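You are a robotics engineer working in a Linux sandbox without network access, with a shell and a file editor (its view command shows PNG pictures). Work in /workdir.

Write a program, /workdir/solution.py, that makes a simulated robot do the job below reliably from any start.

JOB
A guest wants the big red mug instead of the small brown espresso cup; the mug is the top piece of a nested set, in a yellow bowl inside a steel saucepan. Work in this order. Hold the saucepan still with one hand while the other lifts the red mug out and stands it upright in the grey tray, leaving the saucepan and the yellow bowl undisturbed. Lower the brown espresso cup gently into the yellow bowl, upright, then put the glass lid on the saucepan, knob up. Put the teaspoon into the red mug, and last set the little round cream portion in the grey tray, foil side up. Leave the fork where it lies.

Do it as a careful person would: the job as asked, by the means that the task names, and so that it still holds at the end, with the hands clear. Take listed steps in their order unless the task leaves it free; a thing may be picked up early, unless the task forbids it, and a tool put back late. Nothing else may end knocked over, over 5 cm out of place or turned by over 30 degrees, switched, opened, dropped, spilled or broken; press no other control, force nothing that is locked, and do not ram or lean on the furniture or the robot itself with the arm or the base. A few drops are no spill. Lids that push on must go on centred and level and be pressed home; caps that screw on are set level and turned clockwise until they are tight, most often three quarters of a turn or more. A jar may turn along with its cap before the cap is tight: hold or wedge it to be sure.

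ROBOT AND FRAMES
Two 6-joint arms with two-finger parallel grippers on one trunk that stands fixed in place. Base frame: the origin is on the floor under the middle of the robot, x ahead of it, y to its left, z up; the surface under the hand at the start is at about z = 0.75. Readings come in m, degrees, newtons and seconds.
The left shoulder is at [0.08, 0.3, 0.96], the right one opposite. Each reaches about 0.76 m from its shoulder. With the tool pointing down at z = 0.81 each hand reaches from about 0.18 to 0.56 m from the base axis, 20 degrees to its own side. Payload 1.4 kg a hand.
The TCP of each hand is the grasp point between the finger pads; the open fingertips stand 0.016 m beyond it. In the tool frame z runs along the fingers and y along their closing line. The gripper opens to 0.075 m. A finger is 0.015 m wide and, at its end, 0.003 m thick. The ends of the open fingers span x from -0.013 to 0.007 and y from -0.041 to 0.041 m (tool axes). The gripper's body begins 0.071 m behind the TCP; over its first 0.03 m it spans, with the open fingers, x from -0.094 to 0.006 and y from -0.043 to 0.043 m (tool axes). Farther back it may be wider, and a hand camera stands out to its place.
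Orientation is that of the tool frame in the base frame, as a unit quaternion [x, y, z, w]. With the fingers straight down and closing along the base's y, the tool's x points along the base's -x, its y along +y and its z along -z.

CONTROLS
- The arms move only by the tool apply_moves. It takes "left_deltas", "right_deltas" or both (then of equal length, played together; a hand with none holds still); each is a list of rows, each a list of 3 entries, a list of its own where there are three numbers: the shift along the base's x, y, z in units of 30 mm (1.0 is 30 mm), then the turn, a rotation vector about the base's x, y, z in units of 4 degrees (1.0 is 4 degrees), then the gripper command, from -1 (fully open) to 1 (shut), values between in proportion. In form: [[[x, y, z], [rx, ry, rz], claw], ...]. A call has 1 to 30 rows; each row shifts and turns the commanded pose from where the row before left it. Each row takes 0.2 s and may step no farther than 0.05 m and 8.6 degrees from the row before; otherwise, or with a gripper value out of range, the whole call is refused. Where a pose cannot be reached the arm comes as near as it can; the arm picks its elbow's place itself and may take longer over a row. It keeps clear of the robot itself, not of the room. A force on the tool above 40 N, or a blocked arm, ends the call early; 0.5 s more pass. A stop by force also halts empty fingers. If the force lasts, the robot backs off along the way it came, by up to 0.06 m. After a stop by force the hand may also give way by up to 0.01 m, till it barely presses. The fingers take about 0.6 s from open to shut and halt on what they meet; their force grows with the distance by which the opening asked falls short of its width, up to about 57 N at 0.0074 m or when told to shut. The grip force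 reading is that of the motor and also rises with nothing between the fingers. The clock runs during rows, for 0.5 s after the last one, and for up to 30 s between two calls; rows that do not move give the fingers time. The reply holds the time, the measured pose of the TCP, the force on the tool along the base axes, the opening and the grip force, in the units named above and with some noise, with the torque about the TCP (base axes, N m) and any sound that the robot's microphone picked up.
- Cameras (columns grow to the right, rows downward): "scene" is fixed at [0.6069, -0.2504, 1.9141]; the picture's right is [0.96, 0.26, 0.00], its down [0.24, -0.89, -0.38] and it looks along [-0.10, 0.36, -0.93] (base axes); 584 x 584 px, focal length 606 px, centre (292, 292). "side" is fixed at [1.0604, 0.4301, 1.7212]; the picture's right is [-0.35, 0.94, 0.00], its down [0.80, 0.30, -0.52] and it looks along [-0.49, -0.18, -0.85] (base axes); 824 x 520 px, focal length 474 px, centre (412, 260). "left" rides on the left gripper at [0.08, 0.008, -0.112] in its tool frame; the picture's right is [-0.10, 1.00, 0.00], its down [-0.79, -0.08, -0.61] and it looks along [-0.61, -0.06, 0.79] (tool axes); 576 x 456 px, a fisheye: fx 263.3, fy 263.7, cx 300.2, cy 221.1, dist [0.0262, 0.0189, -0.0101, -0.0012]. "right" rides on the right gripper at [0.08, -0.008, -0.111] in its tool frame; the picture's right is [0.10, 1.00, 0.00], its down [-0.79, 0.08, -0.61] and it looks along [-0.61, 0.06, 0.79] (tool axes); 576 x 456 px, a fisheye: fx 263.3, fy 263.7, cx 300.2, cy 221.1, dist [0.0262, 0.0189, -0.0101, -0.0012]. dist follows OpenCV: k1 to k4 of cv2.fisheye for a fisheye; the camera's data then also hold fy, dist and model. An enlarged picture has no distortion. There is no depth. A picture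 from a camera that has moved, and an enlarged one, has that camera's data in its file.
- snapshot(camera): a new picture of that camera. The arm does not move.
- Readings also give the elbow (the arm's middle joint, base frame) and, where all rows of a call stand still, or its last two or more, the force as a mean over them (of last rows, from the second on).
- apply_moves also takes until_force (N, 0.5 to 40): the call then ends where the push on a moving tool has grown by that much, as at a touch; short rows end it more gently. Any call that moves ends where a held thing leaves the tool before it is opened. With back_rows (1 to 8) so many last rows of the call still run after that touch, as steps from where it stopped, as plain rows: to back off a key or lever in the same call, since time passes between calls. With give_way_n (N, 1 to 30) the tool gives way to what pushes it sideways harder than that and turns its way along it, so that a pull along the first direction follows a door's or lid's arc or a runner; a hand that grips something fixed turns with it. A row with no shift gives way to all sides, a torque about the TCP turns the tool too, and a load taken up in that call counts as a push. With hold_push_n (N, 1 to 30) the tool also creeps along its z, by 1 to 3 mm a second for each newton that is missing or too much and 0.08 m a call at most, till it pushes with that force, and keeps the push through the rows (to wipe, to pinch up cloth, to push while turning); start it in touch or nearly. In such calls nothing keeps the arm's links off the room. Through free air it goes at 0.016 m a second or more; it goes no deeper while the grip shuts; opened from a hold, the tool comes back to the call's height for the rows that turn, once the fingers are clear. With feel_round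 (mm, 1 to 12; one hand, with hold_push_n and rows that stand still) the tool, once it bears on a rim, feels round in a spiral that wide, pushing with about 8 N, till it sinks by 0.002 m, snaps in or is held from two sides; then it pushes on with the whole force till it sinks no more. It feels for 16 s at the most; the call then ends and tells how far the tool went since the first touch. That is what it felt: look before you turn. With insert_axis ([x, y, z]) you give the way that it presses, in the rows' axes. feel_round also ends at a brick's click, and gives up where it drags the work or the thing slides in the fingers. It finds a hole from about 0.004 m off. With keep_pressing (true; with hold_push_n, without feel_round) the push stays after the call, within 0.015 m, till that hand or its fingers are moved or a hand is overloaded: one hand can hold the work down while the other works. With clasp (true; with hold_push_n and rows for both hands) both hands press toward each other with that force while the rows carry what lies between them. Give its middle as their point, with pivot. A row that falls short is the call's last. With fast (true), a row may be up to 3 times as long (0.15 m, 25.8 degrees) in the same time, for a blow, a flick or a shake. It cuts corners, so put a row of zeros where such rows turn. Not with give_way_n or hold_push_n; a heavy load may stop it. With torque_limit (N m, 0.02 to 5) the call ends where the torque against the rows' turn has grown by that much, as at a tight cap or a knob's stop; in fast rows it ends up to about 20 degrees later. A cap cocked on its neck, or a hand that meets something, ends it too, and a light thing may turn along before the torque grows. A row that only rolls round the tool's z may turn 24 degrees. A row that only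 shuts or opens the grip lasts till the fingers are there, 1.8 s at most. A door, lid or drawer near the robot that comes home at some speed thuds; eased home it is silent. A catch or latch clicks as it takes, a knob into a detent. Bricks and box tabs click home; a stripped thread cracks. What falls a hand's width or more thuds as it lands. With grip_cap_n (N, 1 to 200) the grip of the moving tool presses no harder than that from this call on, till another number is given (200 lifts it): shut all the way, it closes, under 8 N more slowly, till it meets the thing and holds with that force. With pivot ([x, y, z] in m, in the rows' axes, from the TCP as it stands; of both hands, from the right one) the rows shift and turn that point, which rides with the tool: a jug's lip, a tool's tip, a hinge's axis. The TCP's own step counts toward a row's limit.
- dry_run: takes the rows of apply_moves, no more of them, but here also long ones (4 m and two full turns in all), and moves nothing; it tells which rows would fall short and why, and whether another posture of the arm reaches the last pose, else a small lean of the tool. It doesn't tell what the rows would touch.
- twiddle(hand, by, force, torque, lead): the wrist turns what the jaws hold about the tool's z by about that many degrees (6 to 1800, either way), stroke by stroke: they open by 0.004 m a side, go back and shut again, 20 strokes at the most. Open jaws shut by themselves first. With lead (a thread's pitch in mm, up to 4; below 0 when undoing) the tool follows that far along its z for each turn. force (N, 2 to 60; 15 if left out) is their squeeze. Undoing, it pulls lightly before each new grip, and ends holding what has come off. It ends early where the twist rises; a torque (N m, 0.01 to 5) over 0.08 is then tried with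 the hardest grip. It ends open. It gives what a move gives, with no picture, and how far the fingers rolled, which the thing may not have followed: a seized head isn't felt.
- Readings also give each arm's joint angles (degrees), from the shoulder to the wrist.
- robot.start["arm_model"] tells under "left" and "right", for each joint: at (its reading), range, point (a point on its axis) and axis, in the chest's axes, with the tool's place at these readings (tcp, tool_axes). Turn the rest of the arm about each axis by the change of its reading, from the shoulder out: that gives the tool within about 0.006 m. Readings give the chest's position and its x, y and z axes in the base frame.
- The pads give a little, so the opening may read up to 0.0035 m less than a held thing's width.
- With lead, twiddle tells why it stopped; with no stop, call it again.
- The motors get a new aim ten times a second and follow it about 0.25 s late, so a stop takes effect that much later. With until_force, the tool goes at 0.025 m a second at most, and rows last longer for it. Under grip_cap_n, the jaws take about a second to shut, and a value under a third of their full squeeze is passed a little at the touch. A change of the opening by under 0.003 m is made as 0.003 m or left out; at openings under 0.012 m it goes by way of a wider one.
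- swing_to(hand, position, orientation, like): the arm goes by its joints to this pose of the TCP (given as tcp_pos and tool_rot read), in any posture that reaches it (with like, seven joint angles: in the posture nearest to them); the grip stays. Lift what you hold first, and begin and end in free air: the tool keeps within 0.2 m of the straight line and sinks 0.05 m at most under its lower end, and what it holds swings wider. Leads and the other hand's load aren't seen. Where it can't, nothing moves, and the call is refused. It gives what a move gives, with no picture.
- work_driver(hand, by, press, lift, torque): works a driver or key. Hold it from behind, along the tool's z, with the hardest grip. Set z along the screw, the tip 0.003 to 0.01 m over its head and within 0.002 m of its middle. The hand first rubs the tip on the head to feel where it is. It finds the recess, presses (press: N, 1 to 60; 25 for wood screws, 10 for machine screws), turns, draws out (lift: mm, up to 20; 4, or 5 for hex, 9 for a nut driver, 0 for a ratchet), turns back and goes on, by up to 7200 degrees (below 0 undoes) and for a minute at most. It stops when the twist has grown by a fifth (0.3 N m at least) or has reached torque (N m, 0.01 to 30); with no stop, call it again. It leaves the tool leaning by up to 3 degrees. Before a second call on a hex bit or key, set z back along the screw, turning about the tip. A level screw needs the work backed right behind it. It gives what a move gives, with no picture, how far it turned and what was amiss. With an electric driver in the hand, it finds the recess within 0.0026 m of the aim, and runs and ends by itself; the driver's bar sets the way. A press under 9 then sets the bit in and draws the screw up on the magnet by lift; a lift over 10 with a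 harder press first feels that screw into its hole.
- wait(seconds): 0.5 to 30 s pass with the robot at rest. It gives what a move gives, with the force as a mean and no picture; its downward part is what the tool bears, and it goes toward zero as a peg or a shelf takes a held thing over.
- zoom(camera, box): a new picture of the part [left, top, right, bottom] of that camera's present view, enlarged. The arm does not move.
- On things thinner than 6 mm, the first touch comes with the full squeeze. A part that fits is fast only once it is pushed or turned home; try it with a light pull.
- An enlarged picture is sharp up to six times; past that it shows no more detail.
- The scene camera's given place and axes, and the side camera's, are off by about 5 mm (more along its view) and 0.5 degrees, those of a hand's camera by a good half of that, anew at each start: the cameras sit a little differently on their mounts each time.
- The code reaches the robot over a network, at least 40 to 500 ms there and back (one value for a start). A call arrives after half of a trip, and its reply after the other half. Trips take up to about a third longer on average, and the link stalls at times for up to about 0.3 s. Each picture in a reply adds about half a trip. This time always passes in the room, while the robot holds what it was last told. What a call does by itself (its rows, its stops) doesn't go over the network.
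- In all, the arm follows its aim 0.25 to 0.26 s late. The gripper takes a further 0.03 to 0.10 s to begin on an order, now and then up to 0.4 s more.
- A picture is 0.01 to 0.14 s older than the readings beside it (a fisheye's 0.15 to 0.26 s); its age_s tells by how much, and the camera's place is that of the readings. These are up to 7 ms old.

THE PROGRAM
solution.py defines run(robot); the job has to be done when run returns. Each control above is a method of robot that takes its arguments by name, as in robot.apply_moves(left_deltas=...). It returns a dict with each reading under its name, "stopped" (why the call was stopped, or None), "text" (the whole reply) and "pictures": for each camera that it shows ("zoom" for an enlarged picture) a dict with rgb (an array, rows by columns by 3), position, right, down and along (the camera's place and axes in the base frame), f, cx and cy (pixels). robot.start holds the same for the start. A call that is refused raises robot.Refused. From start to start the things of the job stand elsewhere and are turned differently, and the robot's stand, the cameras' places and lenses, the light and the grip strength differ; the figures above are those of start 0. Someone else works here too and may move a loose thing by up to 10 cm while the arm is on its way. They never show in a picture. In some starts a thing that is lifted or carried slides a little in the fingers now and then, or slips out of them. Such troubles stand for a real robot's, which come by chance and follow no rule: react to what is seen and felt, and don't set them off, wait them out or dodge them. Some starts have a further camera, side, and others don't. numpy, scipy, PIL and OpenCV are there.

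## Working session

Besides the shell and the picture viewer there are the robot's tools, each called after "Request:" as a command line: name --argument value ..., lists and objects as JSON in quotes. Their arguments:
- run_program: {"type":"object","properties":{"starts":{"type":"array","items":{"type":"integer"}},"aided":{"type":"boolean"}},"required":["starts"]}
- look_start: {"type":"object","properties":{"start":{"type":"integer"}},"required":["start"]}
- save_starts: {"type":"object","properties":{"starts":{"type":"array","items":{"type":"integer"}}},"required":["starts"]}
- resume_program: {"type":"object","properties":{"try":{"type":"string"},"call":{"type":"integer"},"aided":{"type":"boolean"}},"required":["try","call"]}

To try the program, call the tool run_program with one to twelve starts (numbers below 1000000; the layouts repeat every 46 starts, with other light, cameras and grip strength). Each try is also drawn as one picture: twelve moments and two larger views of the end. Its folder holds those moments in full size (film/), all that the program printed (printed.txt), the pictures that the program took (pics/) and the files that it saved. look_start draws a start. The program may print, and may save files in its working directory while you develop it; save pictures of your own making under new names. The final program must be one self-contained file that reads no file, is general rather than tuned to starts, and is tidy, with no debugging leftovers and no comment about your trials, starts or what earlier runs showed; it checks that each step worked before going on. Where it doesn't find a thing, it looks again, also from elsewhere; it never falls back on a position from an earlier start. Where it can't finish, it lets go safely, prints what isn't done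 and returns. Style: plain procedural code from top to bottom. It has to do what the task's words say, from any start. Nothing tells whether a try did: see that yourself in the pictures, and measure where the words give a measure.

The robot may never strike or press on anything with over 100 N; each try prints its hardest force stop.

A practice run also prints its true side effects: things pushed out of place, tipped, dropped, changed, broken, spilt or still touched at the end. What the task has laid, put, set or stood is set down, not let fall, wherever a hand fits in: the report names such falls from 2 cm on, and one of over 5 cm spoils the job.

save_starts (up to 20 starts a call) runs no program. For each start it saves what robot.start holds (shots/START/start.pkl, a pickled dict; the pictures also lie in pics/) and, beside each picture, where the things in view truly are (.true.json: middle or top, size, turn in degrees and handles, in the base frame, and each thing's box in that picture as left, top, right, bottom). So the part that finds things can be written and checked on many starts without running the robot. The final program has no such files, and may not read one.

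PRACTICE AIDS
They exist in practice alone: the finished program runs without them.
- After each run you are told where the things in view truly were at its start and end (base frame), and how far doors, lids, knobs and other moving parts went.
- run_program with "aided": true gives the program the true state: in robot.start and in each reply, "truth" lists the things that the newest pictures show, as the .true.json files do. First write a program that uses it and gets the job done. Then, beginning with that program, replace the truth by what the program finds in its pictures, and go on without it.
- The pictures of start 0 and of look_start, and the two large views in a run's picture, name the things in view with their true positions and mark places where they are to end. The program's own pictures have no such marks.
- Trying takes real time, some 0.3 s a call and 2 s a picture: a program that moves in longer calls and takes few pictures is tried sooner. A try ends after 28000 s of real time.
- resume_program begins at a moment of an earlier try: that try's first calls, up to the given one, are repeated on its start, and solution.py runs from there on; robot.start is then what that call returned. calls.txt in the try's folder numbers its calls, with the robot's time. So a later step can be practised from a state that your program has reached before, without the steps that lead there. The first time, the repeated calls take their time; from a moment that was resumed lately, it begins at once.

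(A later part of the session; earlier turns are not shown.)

```bash
cd /workdir; python3 - <<'E'
import json,glob
names=['saucepan','spoon tray','espresso cup','saucepan lid','teaspoon','cream portion','fork']
print(names)
sizes={}
for s in range(46):
    d={}
    for f in glob.glob(f'shots/{s}/pics/*.true.json'):
        for t in json.load(open(f))['things']: d[t['name']]=t
    print('%2d'%s,' | '.join(('%.3f %6.3f %4d'%(d[n]['centre'][0],d[n]['centre'][1],d[n]['yaw']) if n in d else '      none      ') for n in names))
    for n in d: sizes.setdefault(n,set()).add((tuple(d[n]['size']),d[n]['tilt'],tuple(d[n]['foot_top_z'])))
for n in sizes: print(n,sizes[n])
import pickle
for s in range(0,60,4):
    S=pickle.load(open(f'shots/{s}/start.pkl','rb'))
    print(s,S['left_tcp_pos'],S['chest position'],[(c,p['position'].tolist(),p['rgb'].shape[:2],p['f']) for c,p in S['pictures'].items() if c in('scene','side')])
E
```

```text
['saucepan', 'spoon tray', 'espresso cup', 'saucepan lid', 'teaspoon', 'cream portion', 'fork']
 0 0.467  0.130  180 | 0.478 -0.097  -98 | 0.487  0.373   75 | 0.793  0.309   56 | 0.237  0.425  -89 | 0.263 -0.120 -172 | 0.750 -0.150 -180
 1 0.517  0.180  180 | 0.465 -0.161   52 | 0.501  0.390   77 | 0.770  0.391  178 | 0.304  0.360 -103 | 0.465  0.051  158 | 0.800 -0.100 -180
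 2 0.517  0.130  180 | 0.514 -0.220   -5 | 0.448  0.441   -1 | 0.661  0.394   97 | 0.312  0.439  139 | 0.343 -0.058   58 | 0.800 -0.150 -180
 3 0.467  0.130  180 | 0.526 -0.116    3 | 0.468  0.314  -88 | 0.804  0.316   28 | 0.242  0.351  118 | 0.309 -0.086  -32 | 0.750 -0.150 -180
 4 0.467  0.130  180 | 0.452 -0.192  179 | 0.448  0.407   77 | 0.770  0.343  -19 | 0.413  0.272    4 | 0.244 -0.006   66 | 0.750 -0.150 -180
 5 0.467  0.180  180 | 0.492 -0.242  140 | 0.540  0.425  116 | 0.730  0.450 -180 | 0.323  0.479 -158 | 0.301  0.039   95 | 0.750 -0.100 -180
 6 0.467  0.130  180 | 0.456 -0.189   -5 | 0.529  0.393   23 | 0.785  0.337  -10 | 0.351  0.434  -23 | 0.251  0.085  -76 | 0.750 -0.150 -180
 7 0.467  0.130  180 | 0.401 -0.267   77 | 0.528  0.362   -8 | 0.789  0.391 -168 | 0.375  0.385   77 | 0.316 -0.053  150 | 0.750 -0.150 -180
 8 0.417  0.180  180 | 0.458 -0.211 -178 | 0.460  0.436  145 | 0.767  0.430  -12 | 0.243  0.515   16 | 0.377 -0.011    9 | 0.700 -0.100 -180
 9 0.467  0.130  180 | 0.433 -0.294  -88 | 0.466  0.373   -5 | 0.729  0.356   87 | 0.287  0.376  -82 | 0.318 -0.078 -165 | 0.750 -0.150 -180
10 0.467  0.130  180 | 0.431 -0.281   89 | 0.337  0.435  173 | 0.666  0.362   30 | 0.447  0.357 -117 | 0.268 -0.059   90 | 0.750 -0.150 -180
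11 0.467  0.130  180 | 0.516 -0.300 -175 | 0.386  0.433 -168 | 0.783  0.362  158 | 0.313  0.322  148 | 0.258 -0.036  116 | 0.750 -0.150 -180
12 0.417  0.180  180 | 0.445 -0.169   84 | 0.485  0.408  -79 | 0.675  0.420  -65 | 0.233  0.465  -14 | 0.366  0.023   -2 | 0.700 -0.100 -180
13 0.467  0.130  180 | 0.467 -0.116  -16 | 0.405  0.406   98 | 0.678  0.355   95 | 0.308  0.333  -65 | 0.270 -0.053 -144 | 0.750 -0.150 -180
14 0.467  0.130  180 | 0.473 -0.266  -78 | 0.564  0.435 -176 | 0.767  0.275  -19 | 0.292  0.303  -71 | 0.334 -0.067  -31 | 0.750 -0.150 -180
15 0.467  0.130  180 | 0.480 -0.235  -12 | 0.455  0.363    7 | 0.773  0.313  -23 | 0.333  0.396  -66 | 0.283 -0.105   21 | 0.750 -0.150 -180
16 0.467  0.130  180 | 0.494 -0.268   79 | 0.567  0.287 -111 | 0.774  0.332   27 | 0.395  0.312 -151 | 0.244  0.119 -140 | 0.750 -0.150 -180
17 0.467  0.180  180 | 0.457 -0.162  -88 | 0.525  0.474 -162 | 0.715  0.424  106 | 0.259  0.386   -9 | 0.464  0.015   61 | 0.750 -0.100 -180
18 0.517  0.180  180 | 0.536 -0.125  160 | 0.545  0.436 -124 | 0.740  0.412  158 | 0.314  0.499  -55 | 0.316 -0.060  144 | 0.800 -0.100 -180
19 0.467  0.180  180 | 0.410 -0.235  107 | 0.462  0.354    0 | 0.680  0.422  -62 | 0.294  0.465   21 | 0.248  0.092   27 | 0.750 -0.100 -180
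20 0.367  0.230  180 | 0.326 -0.146 -149 | 0.345  0.508 -180 | 0.764  0.471   16 | 0.211  0.589  -82 | 0.343  0.064  -19 | 0.650 -0.050 -180
21 0.467  0.130  180 | 0.483 -0.297   80 | 0.543  0.423 -175 | 0.761  0.375  153 | 0.334  0.381 -104 | 0.291 -0.102 -146 | 0.750 -0.150 -180
22 0.467  0.130  180 | 0.459 -0.259  -20 | 0.400  0.385   30 | 0.605  0.365    4 | 0.245  0.345  -69 | 0.298  0.000  -16 | 0.750 -0.150 -180
23 0.467  0.130  180 | 0.466 -0.259  177 | 0.533  0.347 -160 | 0.804  0.329   95 | 0.356  0.303  -59 | 0.289 -0.031 -161 | 0.750 -0.150 -180
24 0.467  0.130  180 | 0.436 -0.255  -20 | 0.443  0.366  155 | 0.673  0.360  -96 | 0.309  0.441    7 | 0.384 -0.006  166 | 0.750 -0.150 -180
25 0.467  0.130  180 | 0.458 -0.260  110 | 0.475  0.430  -53 | 0.818  0.350  -11 | 0.315  0.349  168 | 0.413 -0.006  170 | 0.750 -0.150 -180
26 0.517  0.130  180 | 0.557 -0.152   90 | 0.602  0.354  131 | 0.797  0.366  112 | 0.380  0.452  -44 | 0.400 -0.096   71 | 0.800 -0.150 -180
27 0.467  0.180  180 | 0.454 -0.211  101 | 0.547  0.402   59 | 0.785  0.345  -61 | 0.440  0.374   87 | 0.250 -0.056   74 | 0.750 -0.100 -180
28 0.467  0.130  180 | 0.558 -0.303    3 | 0.563  0.331  108 | 0.725  0.338  -93 | 0.274  0.346  -73 | 0.256  0.109  -20 | 0.750 -0.150 -180
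29 0.467  0.130  180 | 0.429 -0.274   73 | 0.523  0.364  -71 | 0.781  0.354  128 | 0.322  0.395  -58 | 0.265 -0.099  149 | 0.750 -0.150 -180
30 0.467  0.180  180 | 0.507 -0.212   19 | 0.522  0.336  126 | 0.754  0.410 -155 | 0.358  0.424  169 | 0.285 -0.005 -169 | 0.750 -0.100 -180
31 0.467  0.130  180 | 0.459 -0.146  -90 | 0.575  0.285   68 | 0.787  0.300 -158 | 0.304  0.376  136 | 0.305 -0.094    8 | 0.750 -0.150 -180
32 0.417  0.180  180 | 0.410 -0.203   59 | 0.450  0.421  170 | 0.762  0.426  -71 | 0.235  0.378   81 | 0.380  0.019   36 | 0.700 -0.100 -180
33 0.417  0.180  180 | 0.406 -0.131 -120 | 0.438  0.435  143 | 0.782  0.412  100 | 0.228  0.396   40 | 0.211 -0.053    6 | 0.700 -0.100 -180
34 0.467  0.130  180 | 0.501 -0.226   83 | 0.573  0.456  -12 | 0.792  0.352  -34 | 0.290  0.363   94 | 0.346 -0.011 -118 | 0.750 -0.150 -180
35 0.417  0.180  180 | 0.448 -0.064    3 | 0.433  0.384 -154 | 0.717  0.377   12 | 0.316  0.458  110 | 0.266 -0.020  -40 | 0.700 -0.100 -180
36 0.467  0.130  180 | 0.523 -0.245 -171 | 0.510  0.395 -172 | 0.808  0.362   55 | 0.269  0.480  -47 | 0.255 -0.012   40 | 0.750 -0.150 -180
37 0.467  0.130  180 | 0.498 -0.225  -79 | 0.587  0.371  -83 | 0.773  0.389    8 | 0.337  0.429  -37 | 0.307 -0.120  -91 | 0.750 -0.150 -180
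38 0.467  0.130  180 | 0.481 -0.233 -121 | 0.464  0.433 -152 | 0.765  0.378  -21 | 0.271  0.344  137 | 0.255 -0.014  -77 | 0.750 -0.150 -180
39 0.467  0.130  180 | 0.374 -0.226  -55 | 0.492  0.348 -156 | 0.714  0.355  163 | 0.303  0.337   40 | 0.265 -0.003  -54 | 0.750 -0.150 -180
40 0.467  0.130  180 | 0.502 -0.155 -159 | 0.526  0.401  -33 | 0.800  0.380 -110 | 0.374  0.341   37 | 0.255 -0.087  -93 | 0.750 -0.150 -180
41 0.517  0.130  180 | 0.529 -0.228   23 | 0.497  0.377   71 | 0.695  0.342   -3 | 0.369  0.321 -124 | 0.344 -0.068  125 | 0.800 -0.150 -180
42 0.467  0.130  180 | 0.441 -0.269  120 | 0.572  0.427  -18 | 0.800  0.371 -137 | 0.368  0.399  -50 | 0.249  0.053  -60 | 0.750 -0.150 -180
43 0.467  0.130  180 | 0.470 -0.226   -5 | 0.360  0.441 -125 | 0.799  0.330   36 | 0.423  0.331    5 | 0.315 -0.091  168 | 0.750 -0.150 -180
44 0.467  0.130  180 | 0.465 -0.293  152 | 0.467  0.326   85 | 0.773  0.382  -13 | 0.351  0.448  -94 | 0.335 -0.080   29 | 0.750 -0.150 -180
45 0.467  0.130  180 | 0.438 -0.191 -134 | 0.553  0.333 -116 | 0.777  0.350  101 | 0.451  0.352  -66 | 0.246  0.029   60 | 0.750 -0.150 -180
saucepan {((0.344, 0.178, 0.097), 0, (0.75, 0.847))}
red mug {((0.117, 0.078, 0.095), 7, (0.768, 0.877))}
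spoon tray {((0.204, 0.225, 0.028), 0, (0.75, 0.778))}
yellow bowl {((0.14, 0.136, 0.061), 12, (0.741, 0.83))}
espresso cup {((0.088, 0.062, 0.06), 0, (0.75, 0.81))}
saucepan lid {((0.18, 0.18, 0.058), 0, (0.75, 0.808))}
teaspoon {((0.129, 0.027, 0.009), 1, (0.749, 0.76)), ((0.129, 0.027, 0.009), 0, (0.75, 0.759))}
cream portion {((0.042, 0.04, 0.019), 0, (0.75, 0.769))}
fork {((0.19, 0.024, 0.012), 0, (0.75, 0.762))}
0 [0.3972, 0.2994, 0.8852] [-0.0001, 0.0001, 0.96] [('scene', [0.6069, -0.2504, 1.9141], (584, 584), 605.7), ('side', [1.0604, 0.4301, 1.7212], (520, 824), 473.7)]
4 [0.3994, 0.2972, 0.8862] [-0.0001, 0.0003, 0.96] [('scene', [0.4526, 0.1732, 1.9244], (584, 584), 547.2), ('side', [1.2612, -0.0911, 1.5901], (520, 824), 714.3)]
8 [0.397, 0.301, 0.885] [-0.0001, 0.0, 0.9599] [('scene', [0.563, 0.2676, 1.9976], (584, 584), 428.1), ('side', [1.1059, 0.6941, 2.0592], (520, 824), 590.1)]
12 [0.4007, 0.2982, 0.8872] [-0.0001, 0.0001, 0.96] [('scene', [0.5544, 0.2357, 1.9688], (584, 584), 461.6), ('side', [1.2629, 0.3091, 2.022], (520, 824), 714.3)]
16 [0.3978, 0.2974, 0.8851] [-0.0002, -0.0, 0.9599] [('scene', [0.4555, -0.2365, 1.9411], (584, 584), 592.8), ('side', [1.4074, -0.085, 1.4546], (520, 824), 710.5)]
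20 [0.3979, 0.2993, 0.8857] [0.0, -0.0, 0.9599] [('scene', [0.3696, 0.1187, 2.0047], (584, 584), 440.9), ('side', [0.3607, -0.4609, 1.7907], (520, 824), 487.3)]
24 [0.3979, 0.3027, 0.8859] [0.0001, -0.0003, 0.96] [('scene', [0.3439, 0.1494, 1.9519], (584, 584), 563.0), ('side', [0.7079, 0.894, 1.9678], (520, 824), 612.4)]
28 [0.396, 0.2971, 0.8873] [0.0, -0.0002, 0.9601] [('scene', [0.4573, -0.3917, 1.9125], (584, 584), 601.9), ('side', [0.9004, 0.4745, 1.7511], (520, 824), 463.4)]
32 [0.3939, 0.2996, 0.887] [-0.0, 0.0001, 0.96] [('scene', [0.4545, 0.2477, 2.0234], (584, 584), 522.3), ('side', [1.271, 0.5414, 1.4859], (520, 824), 526.0)]
36 [0.3974, 0.2989, 0.8852] [0.0, -0.0, 0.9601] [('scene', [0.5487, 0.4891, 1.9331], (584, 584), 469.5), ('side', [1.1873, 0.4078, 1.6832], (520, 824), 497.5)]
40 [0.3968, 0.303, 0.8865] [0.0, -0.0001, 0.9602] [('scene', [0.3969, -0.1868, 1.9175], (584, 584), 531.7), ('side', [1.1751, -0.3139, 1.6193], (520, 824), 698.7)]
44 [0.3967, 0.2999, 0.8845] [-0.0001, -0.0, 0.9601] [('scene', [0.4347, 0.1909, 1.9944], (584, 584), 445.6), ('side', [1.0523, 0.6395, 2.0926], (520, 824), 575.0)]
48 [0.3982, 0.3017, 0.8848] [-0.0001, 0.0, 0.9601] [('scene', [0.2391, 0.4227, 1.8803], (584, 584), 539.8), ('side', [1.1238, 0.8523, 1.807], (520, 824), 687.3)]
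52 [0.3989, 0.3009, 0.8846] [-0.0, -0.0001, 0.9599] [('scene', [0.4739, 0.4802, 1.8553], (584, 584), 556.6), ('side', [1.6062, -0.1426, 1.6834], (520, 824), 714.3)]
56 [0.4001, 0.2999, 0.8861] [0.0001, -0.0002, 0.9601] [('scene', [0.5615, 0.2588, 1.9385], (584, 584), 443.8), ('side', [1.2556, 0.3611, 1.4825], (520, 824), 608.7)]
```

View /workdir/dev/m0.png

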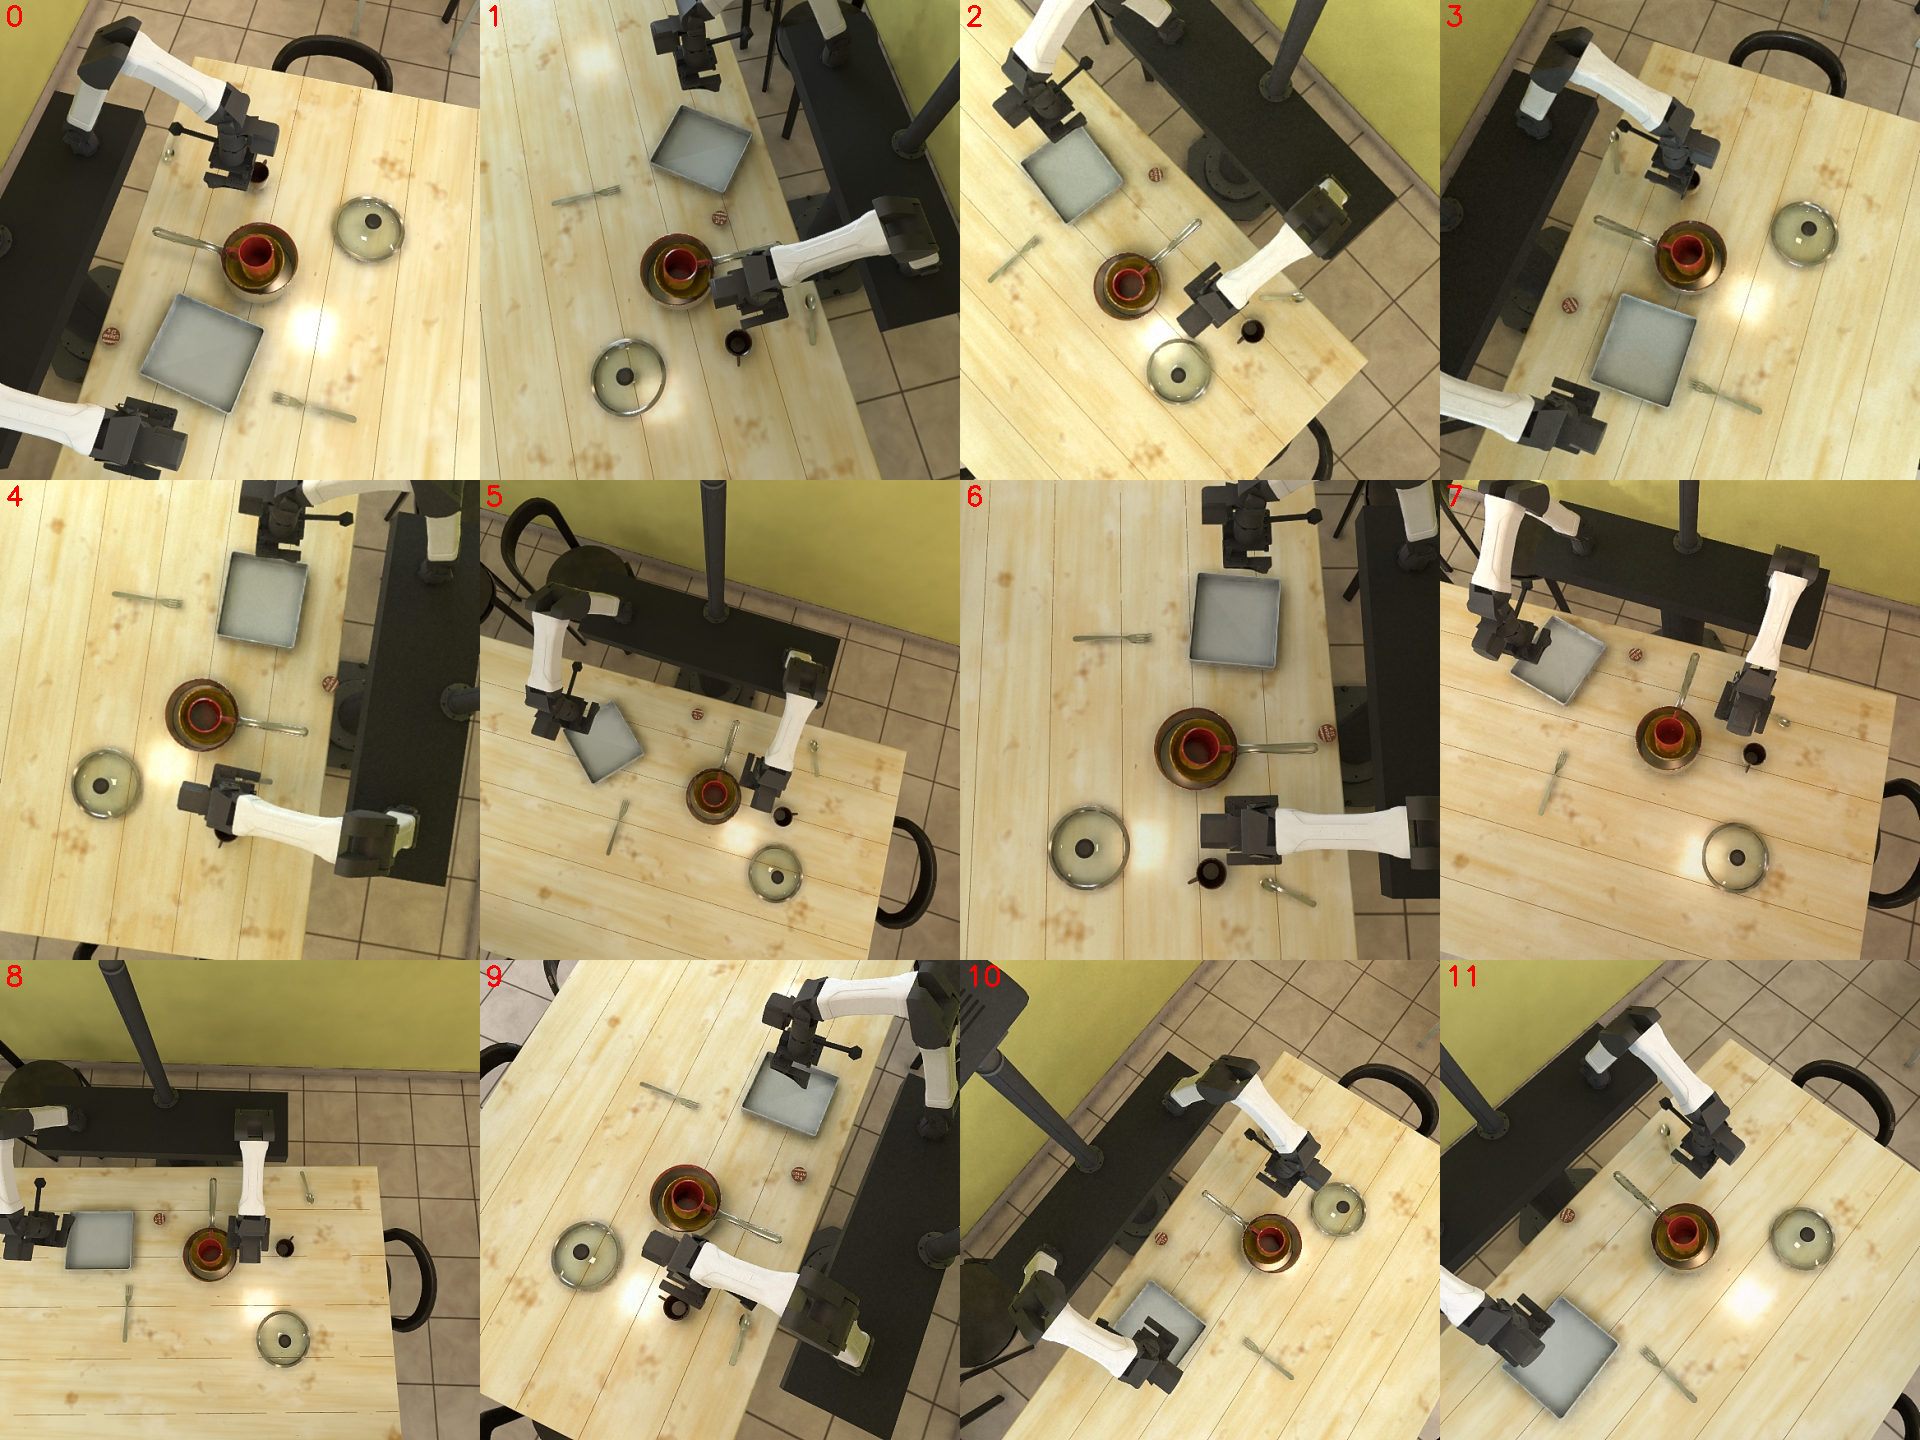

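```bash
cd /workdir; python3 - <<'E'
import os
print([ (s, os.path.exists(f'shots/{s}/pics/000_side.png')) for s in range(60) if not os.path.exists(f'shots/{s}/pics/000_side.png')])
E
cat > solution.py <<'E'
import numpy as np, pickle
def project(p, X):
    d = np.asarray(X) - p['position']
    return p['cx'] + p['f']*(d@p['right'])/(d@p['along']), p['cy'] + p['f']*(d@p['down'])/(d@p['along'])
def run(robot):
    S = robot.start
    T = {t['name']: t for t in (S['truth']['things'] if isinstance(S['truth'], dict) else S['truth'])}
    print(S['truth'])
    r = robot.apply_moves(left_deltas=[[[-0.2,0.8,0.6],[0,0,0],-1]]*10, right_deltas=[[[-0.2,-0.8,0.6],[0,0,0],-1]]*10)
    print(r['text']); print(r.keys(), r['pictures'].keys())
    for cam in ('scene','side'):
        p = S['pictures'][cam]
        for n,t in T.items():
            u,v = project(p, t['centre'])
            h = max(t['size'])*0.65*p['f']/np.linalg.norm(np.array(t['centre'])-p['position'])+6
            try:
                z = robot.zoom(camera=cam, box=[int(u-h),int(v-h),int(u+h),int(v+h)])
                print(cam,n,{k:(v if k!='rgb' else v.shape) for k,v in z['pictures']['zoom'].items()})
            except robot.Refused as e:
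                print(cam,n,e)
    print(z['text'])
E
```

```text
[]
```

Request:
run_program --starts '[0]' --aided true

```text
start 0: the program ran to its end; ended at 4 s after 19 calls; force stops 0; side effects: none; picture: runs/004_start0/film.png
truly, at the start (base frame, m): saucepan middle [0.467, 0.13, 0.799], turned 180.0 degrees; red mug middle [0.526, 0.13, 0.823], turned -180.0 degrees; spoon tray middle [0.478, -0.097, 0.764], turned -98.0 degrees; yellow bowl middle [0.544, 0.13, 0.785], turned -180.0 degrees; espresso cup middle [0.487, 0.373, 0.78], turned 75.0 degrees; saucepan lid middle [0.793, 0.309, 0.779], turned 56.0 degrees; teaspoon middle [0.237, 0.425, 0.755], turned -89.0 degrees; cream portion middle [0.263, -0.12, 0.759], turned -172.0 degrees; fork middle [0.75, -0.15, 0.756], turned -180.0 degrees
truly, at the end (base frame, m): saucepan middle [0.467, 0.13, 0.799], turned 180.0 degrees; red mug middle [0.526, 0.13, 0.823], turned -180.0 degrees; spoon tray middle [0.478, -0.097, 0.764], turned -98.0 degrees; yellow bowl middle [0.544, 0.13, 0.785], turned -180.0 degrees; espresso cup middle [0.487, 0.373, 0.78], turned 75.0 degrees; saucepan lid middle [0.793, 0.309, 0.779], turned 56.0 degrees; teaspoon middle [0.237, 0.425, 0.755], turned -89.0 degrees; cream portion middle [0.263, -0.12, 0.759], turned -172.0 degrees

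side saucepan {'position': array([1.0604, 0.4301, 1.7212]), 'right': array([-0.3499,  0.9368,  0.    ]), 'down': array([ 0.8001,  0.2988, -0.5201]), 'along': array([-0.4872, -0.182 , -0.8541]), 'f': 1244.2, 'cx': 493.4, 'cy': 354.5, 'age_s': 0.025, 'rgb': (520, 824, 3)}
side red mug {'position': array([1.0604, 0.4301, 1.7212]), 'right': array([-0.3499,  0.9368,  0.    ]), 'down': array([ 0.8001,  0.2988, -0.5201]), 'along': array([-0.4872, -0.182 , -0.8541]), 'f': 3118.3, 'cx': 688.5, 'cy': 408.1, 'age_s': 0.025, 'rgb': (520, 824, 3)}
side spoon tray {'position': array([1.0604, 0.4301, 1.7212]), 'right': array([-0.3499,  0.9368,  0.    ]), 'down': array([ 0.8001,  0.2988, -0.5201]), 'along': array([-0.4872, -0.182 , -0.8541]), 'f': 1986.7, 'cx': 894.3, 'cy': 469.7, 'age_s': 0.039, 'rgb': (520, 824, 3)}
side yellow bowl {'position': array([1.0604, 0.4301, 1.7212]), 'right': array([-0.3499,  0.9368,  0.    ]), 'down': array([ 0.8001,  0.2988, -0.5201]), 'along': array([-0.4872, -0.182 , -0.8541]), 'f': 2767.9, 'cx': 666.2, 'cy': 303.8, 'age_s': 0.039, 'rgb': (520, 824, 3)}
side espresso cup {'position': array([1.0604, 0.4301, 1.7212]), 'right': array([-0.3499,  0.9368,  0.    ]), 'down': array([ 0.8001,  0.2988, -0.5201]), 'along': array([-0.4872, -0.182 , -0.8541]), 'f': 4038.5, 'cx': -129.3, 'cy': 213.1, 'age_s': 0.049, 'rgb': (520, 824, 3)}
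side saucepan lid {'position': array([1.0604, 0.4301, 1.7212]), 'right': array([-0.3499,  0.9368,  0.    ]), 'down': array([ 0.8001,  0.2988, -0.5201]), 'along': array([-0.4872, -0.182 , -0.8541]), 'f': 1986.7, 'cx': 456.0, 'cy': -234.8, 'age_s': 0.04, 'rgb': (520, 824, 3)}
side teaspoon {'position': array([1.0604, 0.4301, 1.7212]), 'right': array([-0.3499,  0.9368,  0.    ]), 'down': array([ 0.8001,  0.2988, -0.5201]), 'along': array([-0.4872, -0.182 , -0.8541]), 'f': 3284.6, 'cx': -343.7, 'cy': 686.4, 'age_s': 0.04, 'rgb': (520, 824, 3)}
side cream portion {'position': array([1.0604, 0.4301, 1.7212]), 'right': array([-0.3499,  0.9368,  0.    ]), 'down': array([ 0.8001,  0.2988, -0.5201]), 'along': array([-0.4872, -0.182 , -0.8541]), 'f': 7579.9, 'cx': 1780.0, 'cy': 2012.0, 'age_s': 0.04, 'rgb': (520, 824, 3)}
side fork {'position': array([1.0604, 0.4301, 1.7212]), 'right': array([-0.3499,  0.9368,  0.    ]), 'down': array([ 0.8001,  0.2988, -0.5201]), 'along': array([-0.4872, -0.182 , -0.8541]), 'f': 2199.5, 'cx': 1298.8, 'cy': 97.5, 'age_s': 0.04, 'rgb': (520, 824, 3)}
4.64 times; it has an f, cx and cy of its own
```

```bash
cd /workdir; ls runs runs/004_start0 runs/004_start0/pics; head -c 5000 runs/004_start0/printed.txt; cat runs/004_start0/calls.txt | cut -c1-200; cat > dev/grid.py <<'E'
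import sys,cv2,numpy as np,glob
def grid(files,out,cols,w,labels=None):
    ims=[]
    for i,f in enumerate(files):
        im=cv2.imread(f) if isinstance(f,str) else f
        im=cv2.resize(im,(w,int(w*im.shape[0]/im.shape[1])),interpolation=cv2.INTER_AREA)
        lab=labels[i] if labels else (f.split('/')[-1][:-4] if isinstance(f,str) else str(i))
        cv2.putText(im,lab,(5,18),0,0.55,(255,0,255),2); ims.append(im)
    h=max(i.shape[0] for i in ims)
    ims=[np.vstack([i,np.zeros((h-i.shape[0],w,3),np.uint8)]) for i in ims]
    while len(ims)%cols: ims.append(np.zeros((h,w,3),np.uint8))
    cv2.imwrite(out,np.vstack([np.hstack(ims[i:i+cols]) for i in range(0,len(ims),cols)]))
if __name__=='__main__':
    grid(sys.argv[4:],sys.argv[1],int(sys.argv[2]),int(sys.argv[3]))
E
f=($(ls runs/004_start0/pics/*zoom*.png)); python3 dev/grid.py dev/g1.png 3 584 ${f[@]:0:9};  python3 dev/grid.py dev/g2.png 3 640 ${f[@]:9:9}
```

```text
runs:
004_start0

runs/004_start0:
calls.txt
film
film.png
pics
printed.txt
solution.py

runs/004_start0/pics:
000_left.json
000_left.png
000_right.json
000_right.png
000_scene.json
000_scene.png
000_side.json
000_side.png
002_zoom.json
002_zoom.png
003_zoom.json
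003_zoom.png
004_zoom.json
004_zoom.png
005_zoom.json
005_zoom.png
006_zoom.json
006_zoom.png
007_zoom.json
007_zoom.png
008_zoom.json
008_zoom.png
009_zoom.json
009_zoom.png
010_zoom.json
010_zoom.png
011_zoom.json
011_zoom.png
012_zoom.json
012_zoom.png
013_zoom.json
013_zoom.png
014_zoom.json
014_zoom.png
015_zoom.json
015_zoom.png
016_zoom.json
016_zoom.png
017_zoom.json
017_zoom.png
018_zoom.json
018_zoom.png
019_zoom.json
019_zoom.png
[{'name': 'saucepan', 'centre': [0.467, 0.13, 0.799], 'size': [0.344, 0.178, 0.097], 'yaw': 180.0, 'tilt': 0, 'foot_top_z': [0.75, 0.847], 'handles': [[0.357, 0.13, 0.835]]}, {'name': 'red mug', 'centre': [0.526, 0.13, 0.823], 'size': [0.117, 0.078, 0.095], 'yaw': -180.0, 'tilt': 7, 'foot_top_z': [0.768, 0.877], 'handles': [[0.475, 0.13, 0.823]]}, {'name': 'spoon tray', 'centre': [0.478, -0.097, 0.764], 'size': [0.204, 0.225, 0.028], 'yaw': -98.0, 'tilt': 0, 'foot_top_z': [0.75, 0.778]}, {'name': 'yellow bowl', 'centre': [0.544, 0.13, 0.785], 'size': [0.14, 0.136, 0.061], 'yaw': -180.0, 'tilt': 12, 'foot_top_z': [0.741, 0.83]}, {'name': 'espresso cup', 'centre': [0.487, 0.373, 0.78], 'size': [0.088, 0.062, 0.06], 'yaw': 75.0, 'tilt': 0, 'foot_top_z': [0.75, 0.81]}, {'name': 'saucepan lid', 'centre': [0.793, 0.309, 0.779], 'size': [0.18, 0.18, 0.058], 'yaw': 56.0, 'tilt': 0, 'foot_top_z': [0.75, 0.808], 'handles': [[0.793, 0.309, 0.802]]}, {'name': 'teaspoon', 'centre': [0.237, 0.425, 0.755], 'size': [0.129, 0.027, 0.009], 'yaw': -89.0, 'tilt': 0, 'foot_top_z': [0.75, 0.759]}, {'name': 'cream portion', 'centre': [0.263, -0.12, 0.759], 'size': [0.042, 0.04, 0.019], 'yaw': -172.0, 'tilt': 0, 'foot_top_z': [0.75, 0.769]}, {'name': 'fork', 'centre': [0.75, -0.15, 0.756], 'size': [0.19, 0.024, 0.012], 'yaw': -180.0, 'tilt': 0, 'foot_top_z':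 [0.75, 0.762]}]
time: 2.0
left_tcp_pos: [0.3531, 0.4648, 1.0125]
left_tool_rot: [0.002, 1.0, 0.003, 0.002]
left_ft_force: [-5.6, -2.2, -4.1]
left_wrist_torque: [0.0, 0.0, 0.1]
left_gripper_width: 0.075
left_grasp_force: 0.2
left_joint angles: [-25.9, 23.8, 0.0, 68.2, 87.7, 90.2, -26.1]
left_elbow: [0.174, 0.3553, 1.2021]
right_tcp_pos: [0.3505, -0.4636, 1.009]
right_tool_rot: [0.002, 1.0, 0.002, -0.004]
right_ft_force: [-4.1, 1.5, -2.0]
right_wrist_torque: [-0.01, -0.06, -0.06]
right_gripper_width: 0.075
right_grasp_force: 0.2
right_joint angles: [-26.1, 23.9, 0.0, 69.0, 87.6, 90.0, -25.9]
right_elbow: [0.174, -0.3561, 1.201]
right hand out of reach, approached as far as the arm can: row 7 (row 7: joint 4 at its end (1 is at the shoulder); short by 0.006 m and 0.0 degrees)
left joints allow a turn about the tool's z of: [90.0, -10.0]
right joints allow a turn about the tool's z of: [150.0, -90.0]
chest position: [-0.0001, 0.0001, 0.96]
chest axes: [[1.0, 0.0, 0.0], [0.0, 1.0, 0.0], [0.0, 0.0, 1.0]]
dict_keys(['stopped', 'text', 'time', 'left_tcp_pos', 'left_tool_rot', 'left_ft_force', 'left_wrist_torque', 'left_gripper_width', 'left_grasp_force', 'left_joint angles', 'left_elbow', 'right_tcp_pos', 'right_tool_rot', 'right_ft_force', 'right_wrist_torque', 'right_gripper_width', 'right_grasp_force', 'right_joint angles', 'right_elbow', 'right hand out of reach, approached as far as the arm can', "left joints allow a turn about the tool's z of", "right joints allow a turn about the tool's z of", 'chest position', 'chest axes', 'truth', 'pictures']) dict_keys([])
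scene saucepan {'position': array([ 0.6069, -0.2504,  1.9141]), 'right': array([0.9649, 0.2628, 0.    ]), 'down': array([ 0.2435, -0.8941, -0.3759]), 'along': array([-0.0988,  0.3627, -0.9267]), 'f': 1467.9, 'cx': 336.8, 'cy': 237.5, 'age_s': 0.041, 'rgb': (584, 584, 3)}
scene red mug {'position': array([ 0.6069, -0.2504,  1.9141]), 'right': array([0.9649, 0.2628, 0.    ]), 'down': array([ 0.2435, -0.8941, -0.3759]), 'along': array([-0.0988,  0.3627, -0.9267]), 'f': 3845.2, 'cx': 222.2, 'cy': 127.0, 'age_s': 0.041, 'rgb': (584, 584, 3)}
scene spoon tray {'position': array([ 0.6069, -0.2504,  1.9141]), 'right': array([0.9649, 0.2628, 0.    ]), 'down': array([ 0.2435, -0.8941, -0.3759]), 'along': array([-0.0988,  0.3627, -0.9267]), 'f': 2157.0, 'cx': 454.0, 'cy': -206.5, 'age_s': 0.032, 'rgb': (584, 584, 3)}
scene yellow bowl {'position': array([ 0.6069, -0.2504,  1.9141]), 'right': array([0.9649, 0.2628, 0.    ]), 'down': array([ 0.2435, -0.8941, -0.3759]), 'along': array([-0.0988,  0.3627, -0.9267]), 'f': 3369.1, 'cx': 183.5, 'cy': 100.1, 'age_s': 0.032, 'rgb': (584, 584, 3)}
scene espresso cup {'position': array([ 0.6069, -0.2504,  1.9141]), 'right': array([0.9649, 0.2628, 0.    ]), 'down': array([ 0.2435, -0.8941, -0.3759]), 'along': array([-0.0988,  0.3627, -0.9267]), 'f': 5359.9, 'cx': 97.3, 'cy': 960.1, 'age_s': 0.045, 'rgb': (584, 584, 3)}
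scene saucepan lid {'position': array([ 0.6069, -0.2504,  1.9141]), 'right': array([0.9649, 0.2628, 0.    ]), 'down': array([ 0.2435, -0.8941, -0.3759]), 'along': array([-0.0988,  0.3627, -0.9267]), 'f': 2876.1, 'cx': -465.3, 'cy': 360.8, 'age_s': 0.036, 'rgb': (584, 584, 3)}
scene teaspoon {'position': array([ 0.6069, -0.2504,  1.9141]), 'right': array([0.9649, 0.2628, 0.    ]), 'down': array([ 0.2435, -0.8941, -0.3759]), 'along': array([-0.0988,  0.3627, -0.9267]), 'f': 4161.8, 'cx': 845.1, 'cy': 1085.6, 'age_s': 0.026, 'rgb': (584, 584, 3)}
scene cream portion {'position': array([ 0.6069, -0.2504,  1.9141]), 'right': array([0.9649, 0.2628, 0.    ]), 'down': array([ 0.2435, -0.81 2.0 s apply_moves
2 2.0 s zoom
3 2.1 s zoom
4 2.2 s zoom
5 2.3 s zoom
6 2.4 s zoom
7 2.5 s zoom
8 2.6 s zoom
9 2.7 s zoom
10 2.8 s zoom
11 2.9 s zoom
12 3.0 s zoom
13 3.1 s zoom
14 3.2 s zoom
15 3.3 s zoom
16 3.4 s zoom
17 3.5 s zoom
18 3.6 s zoom
19 3.7 s zoom
```

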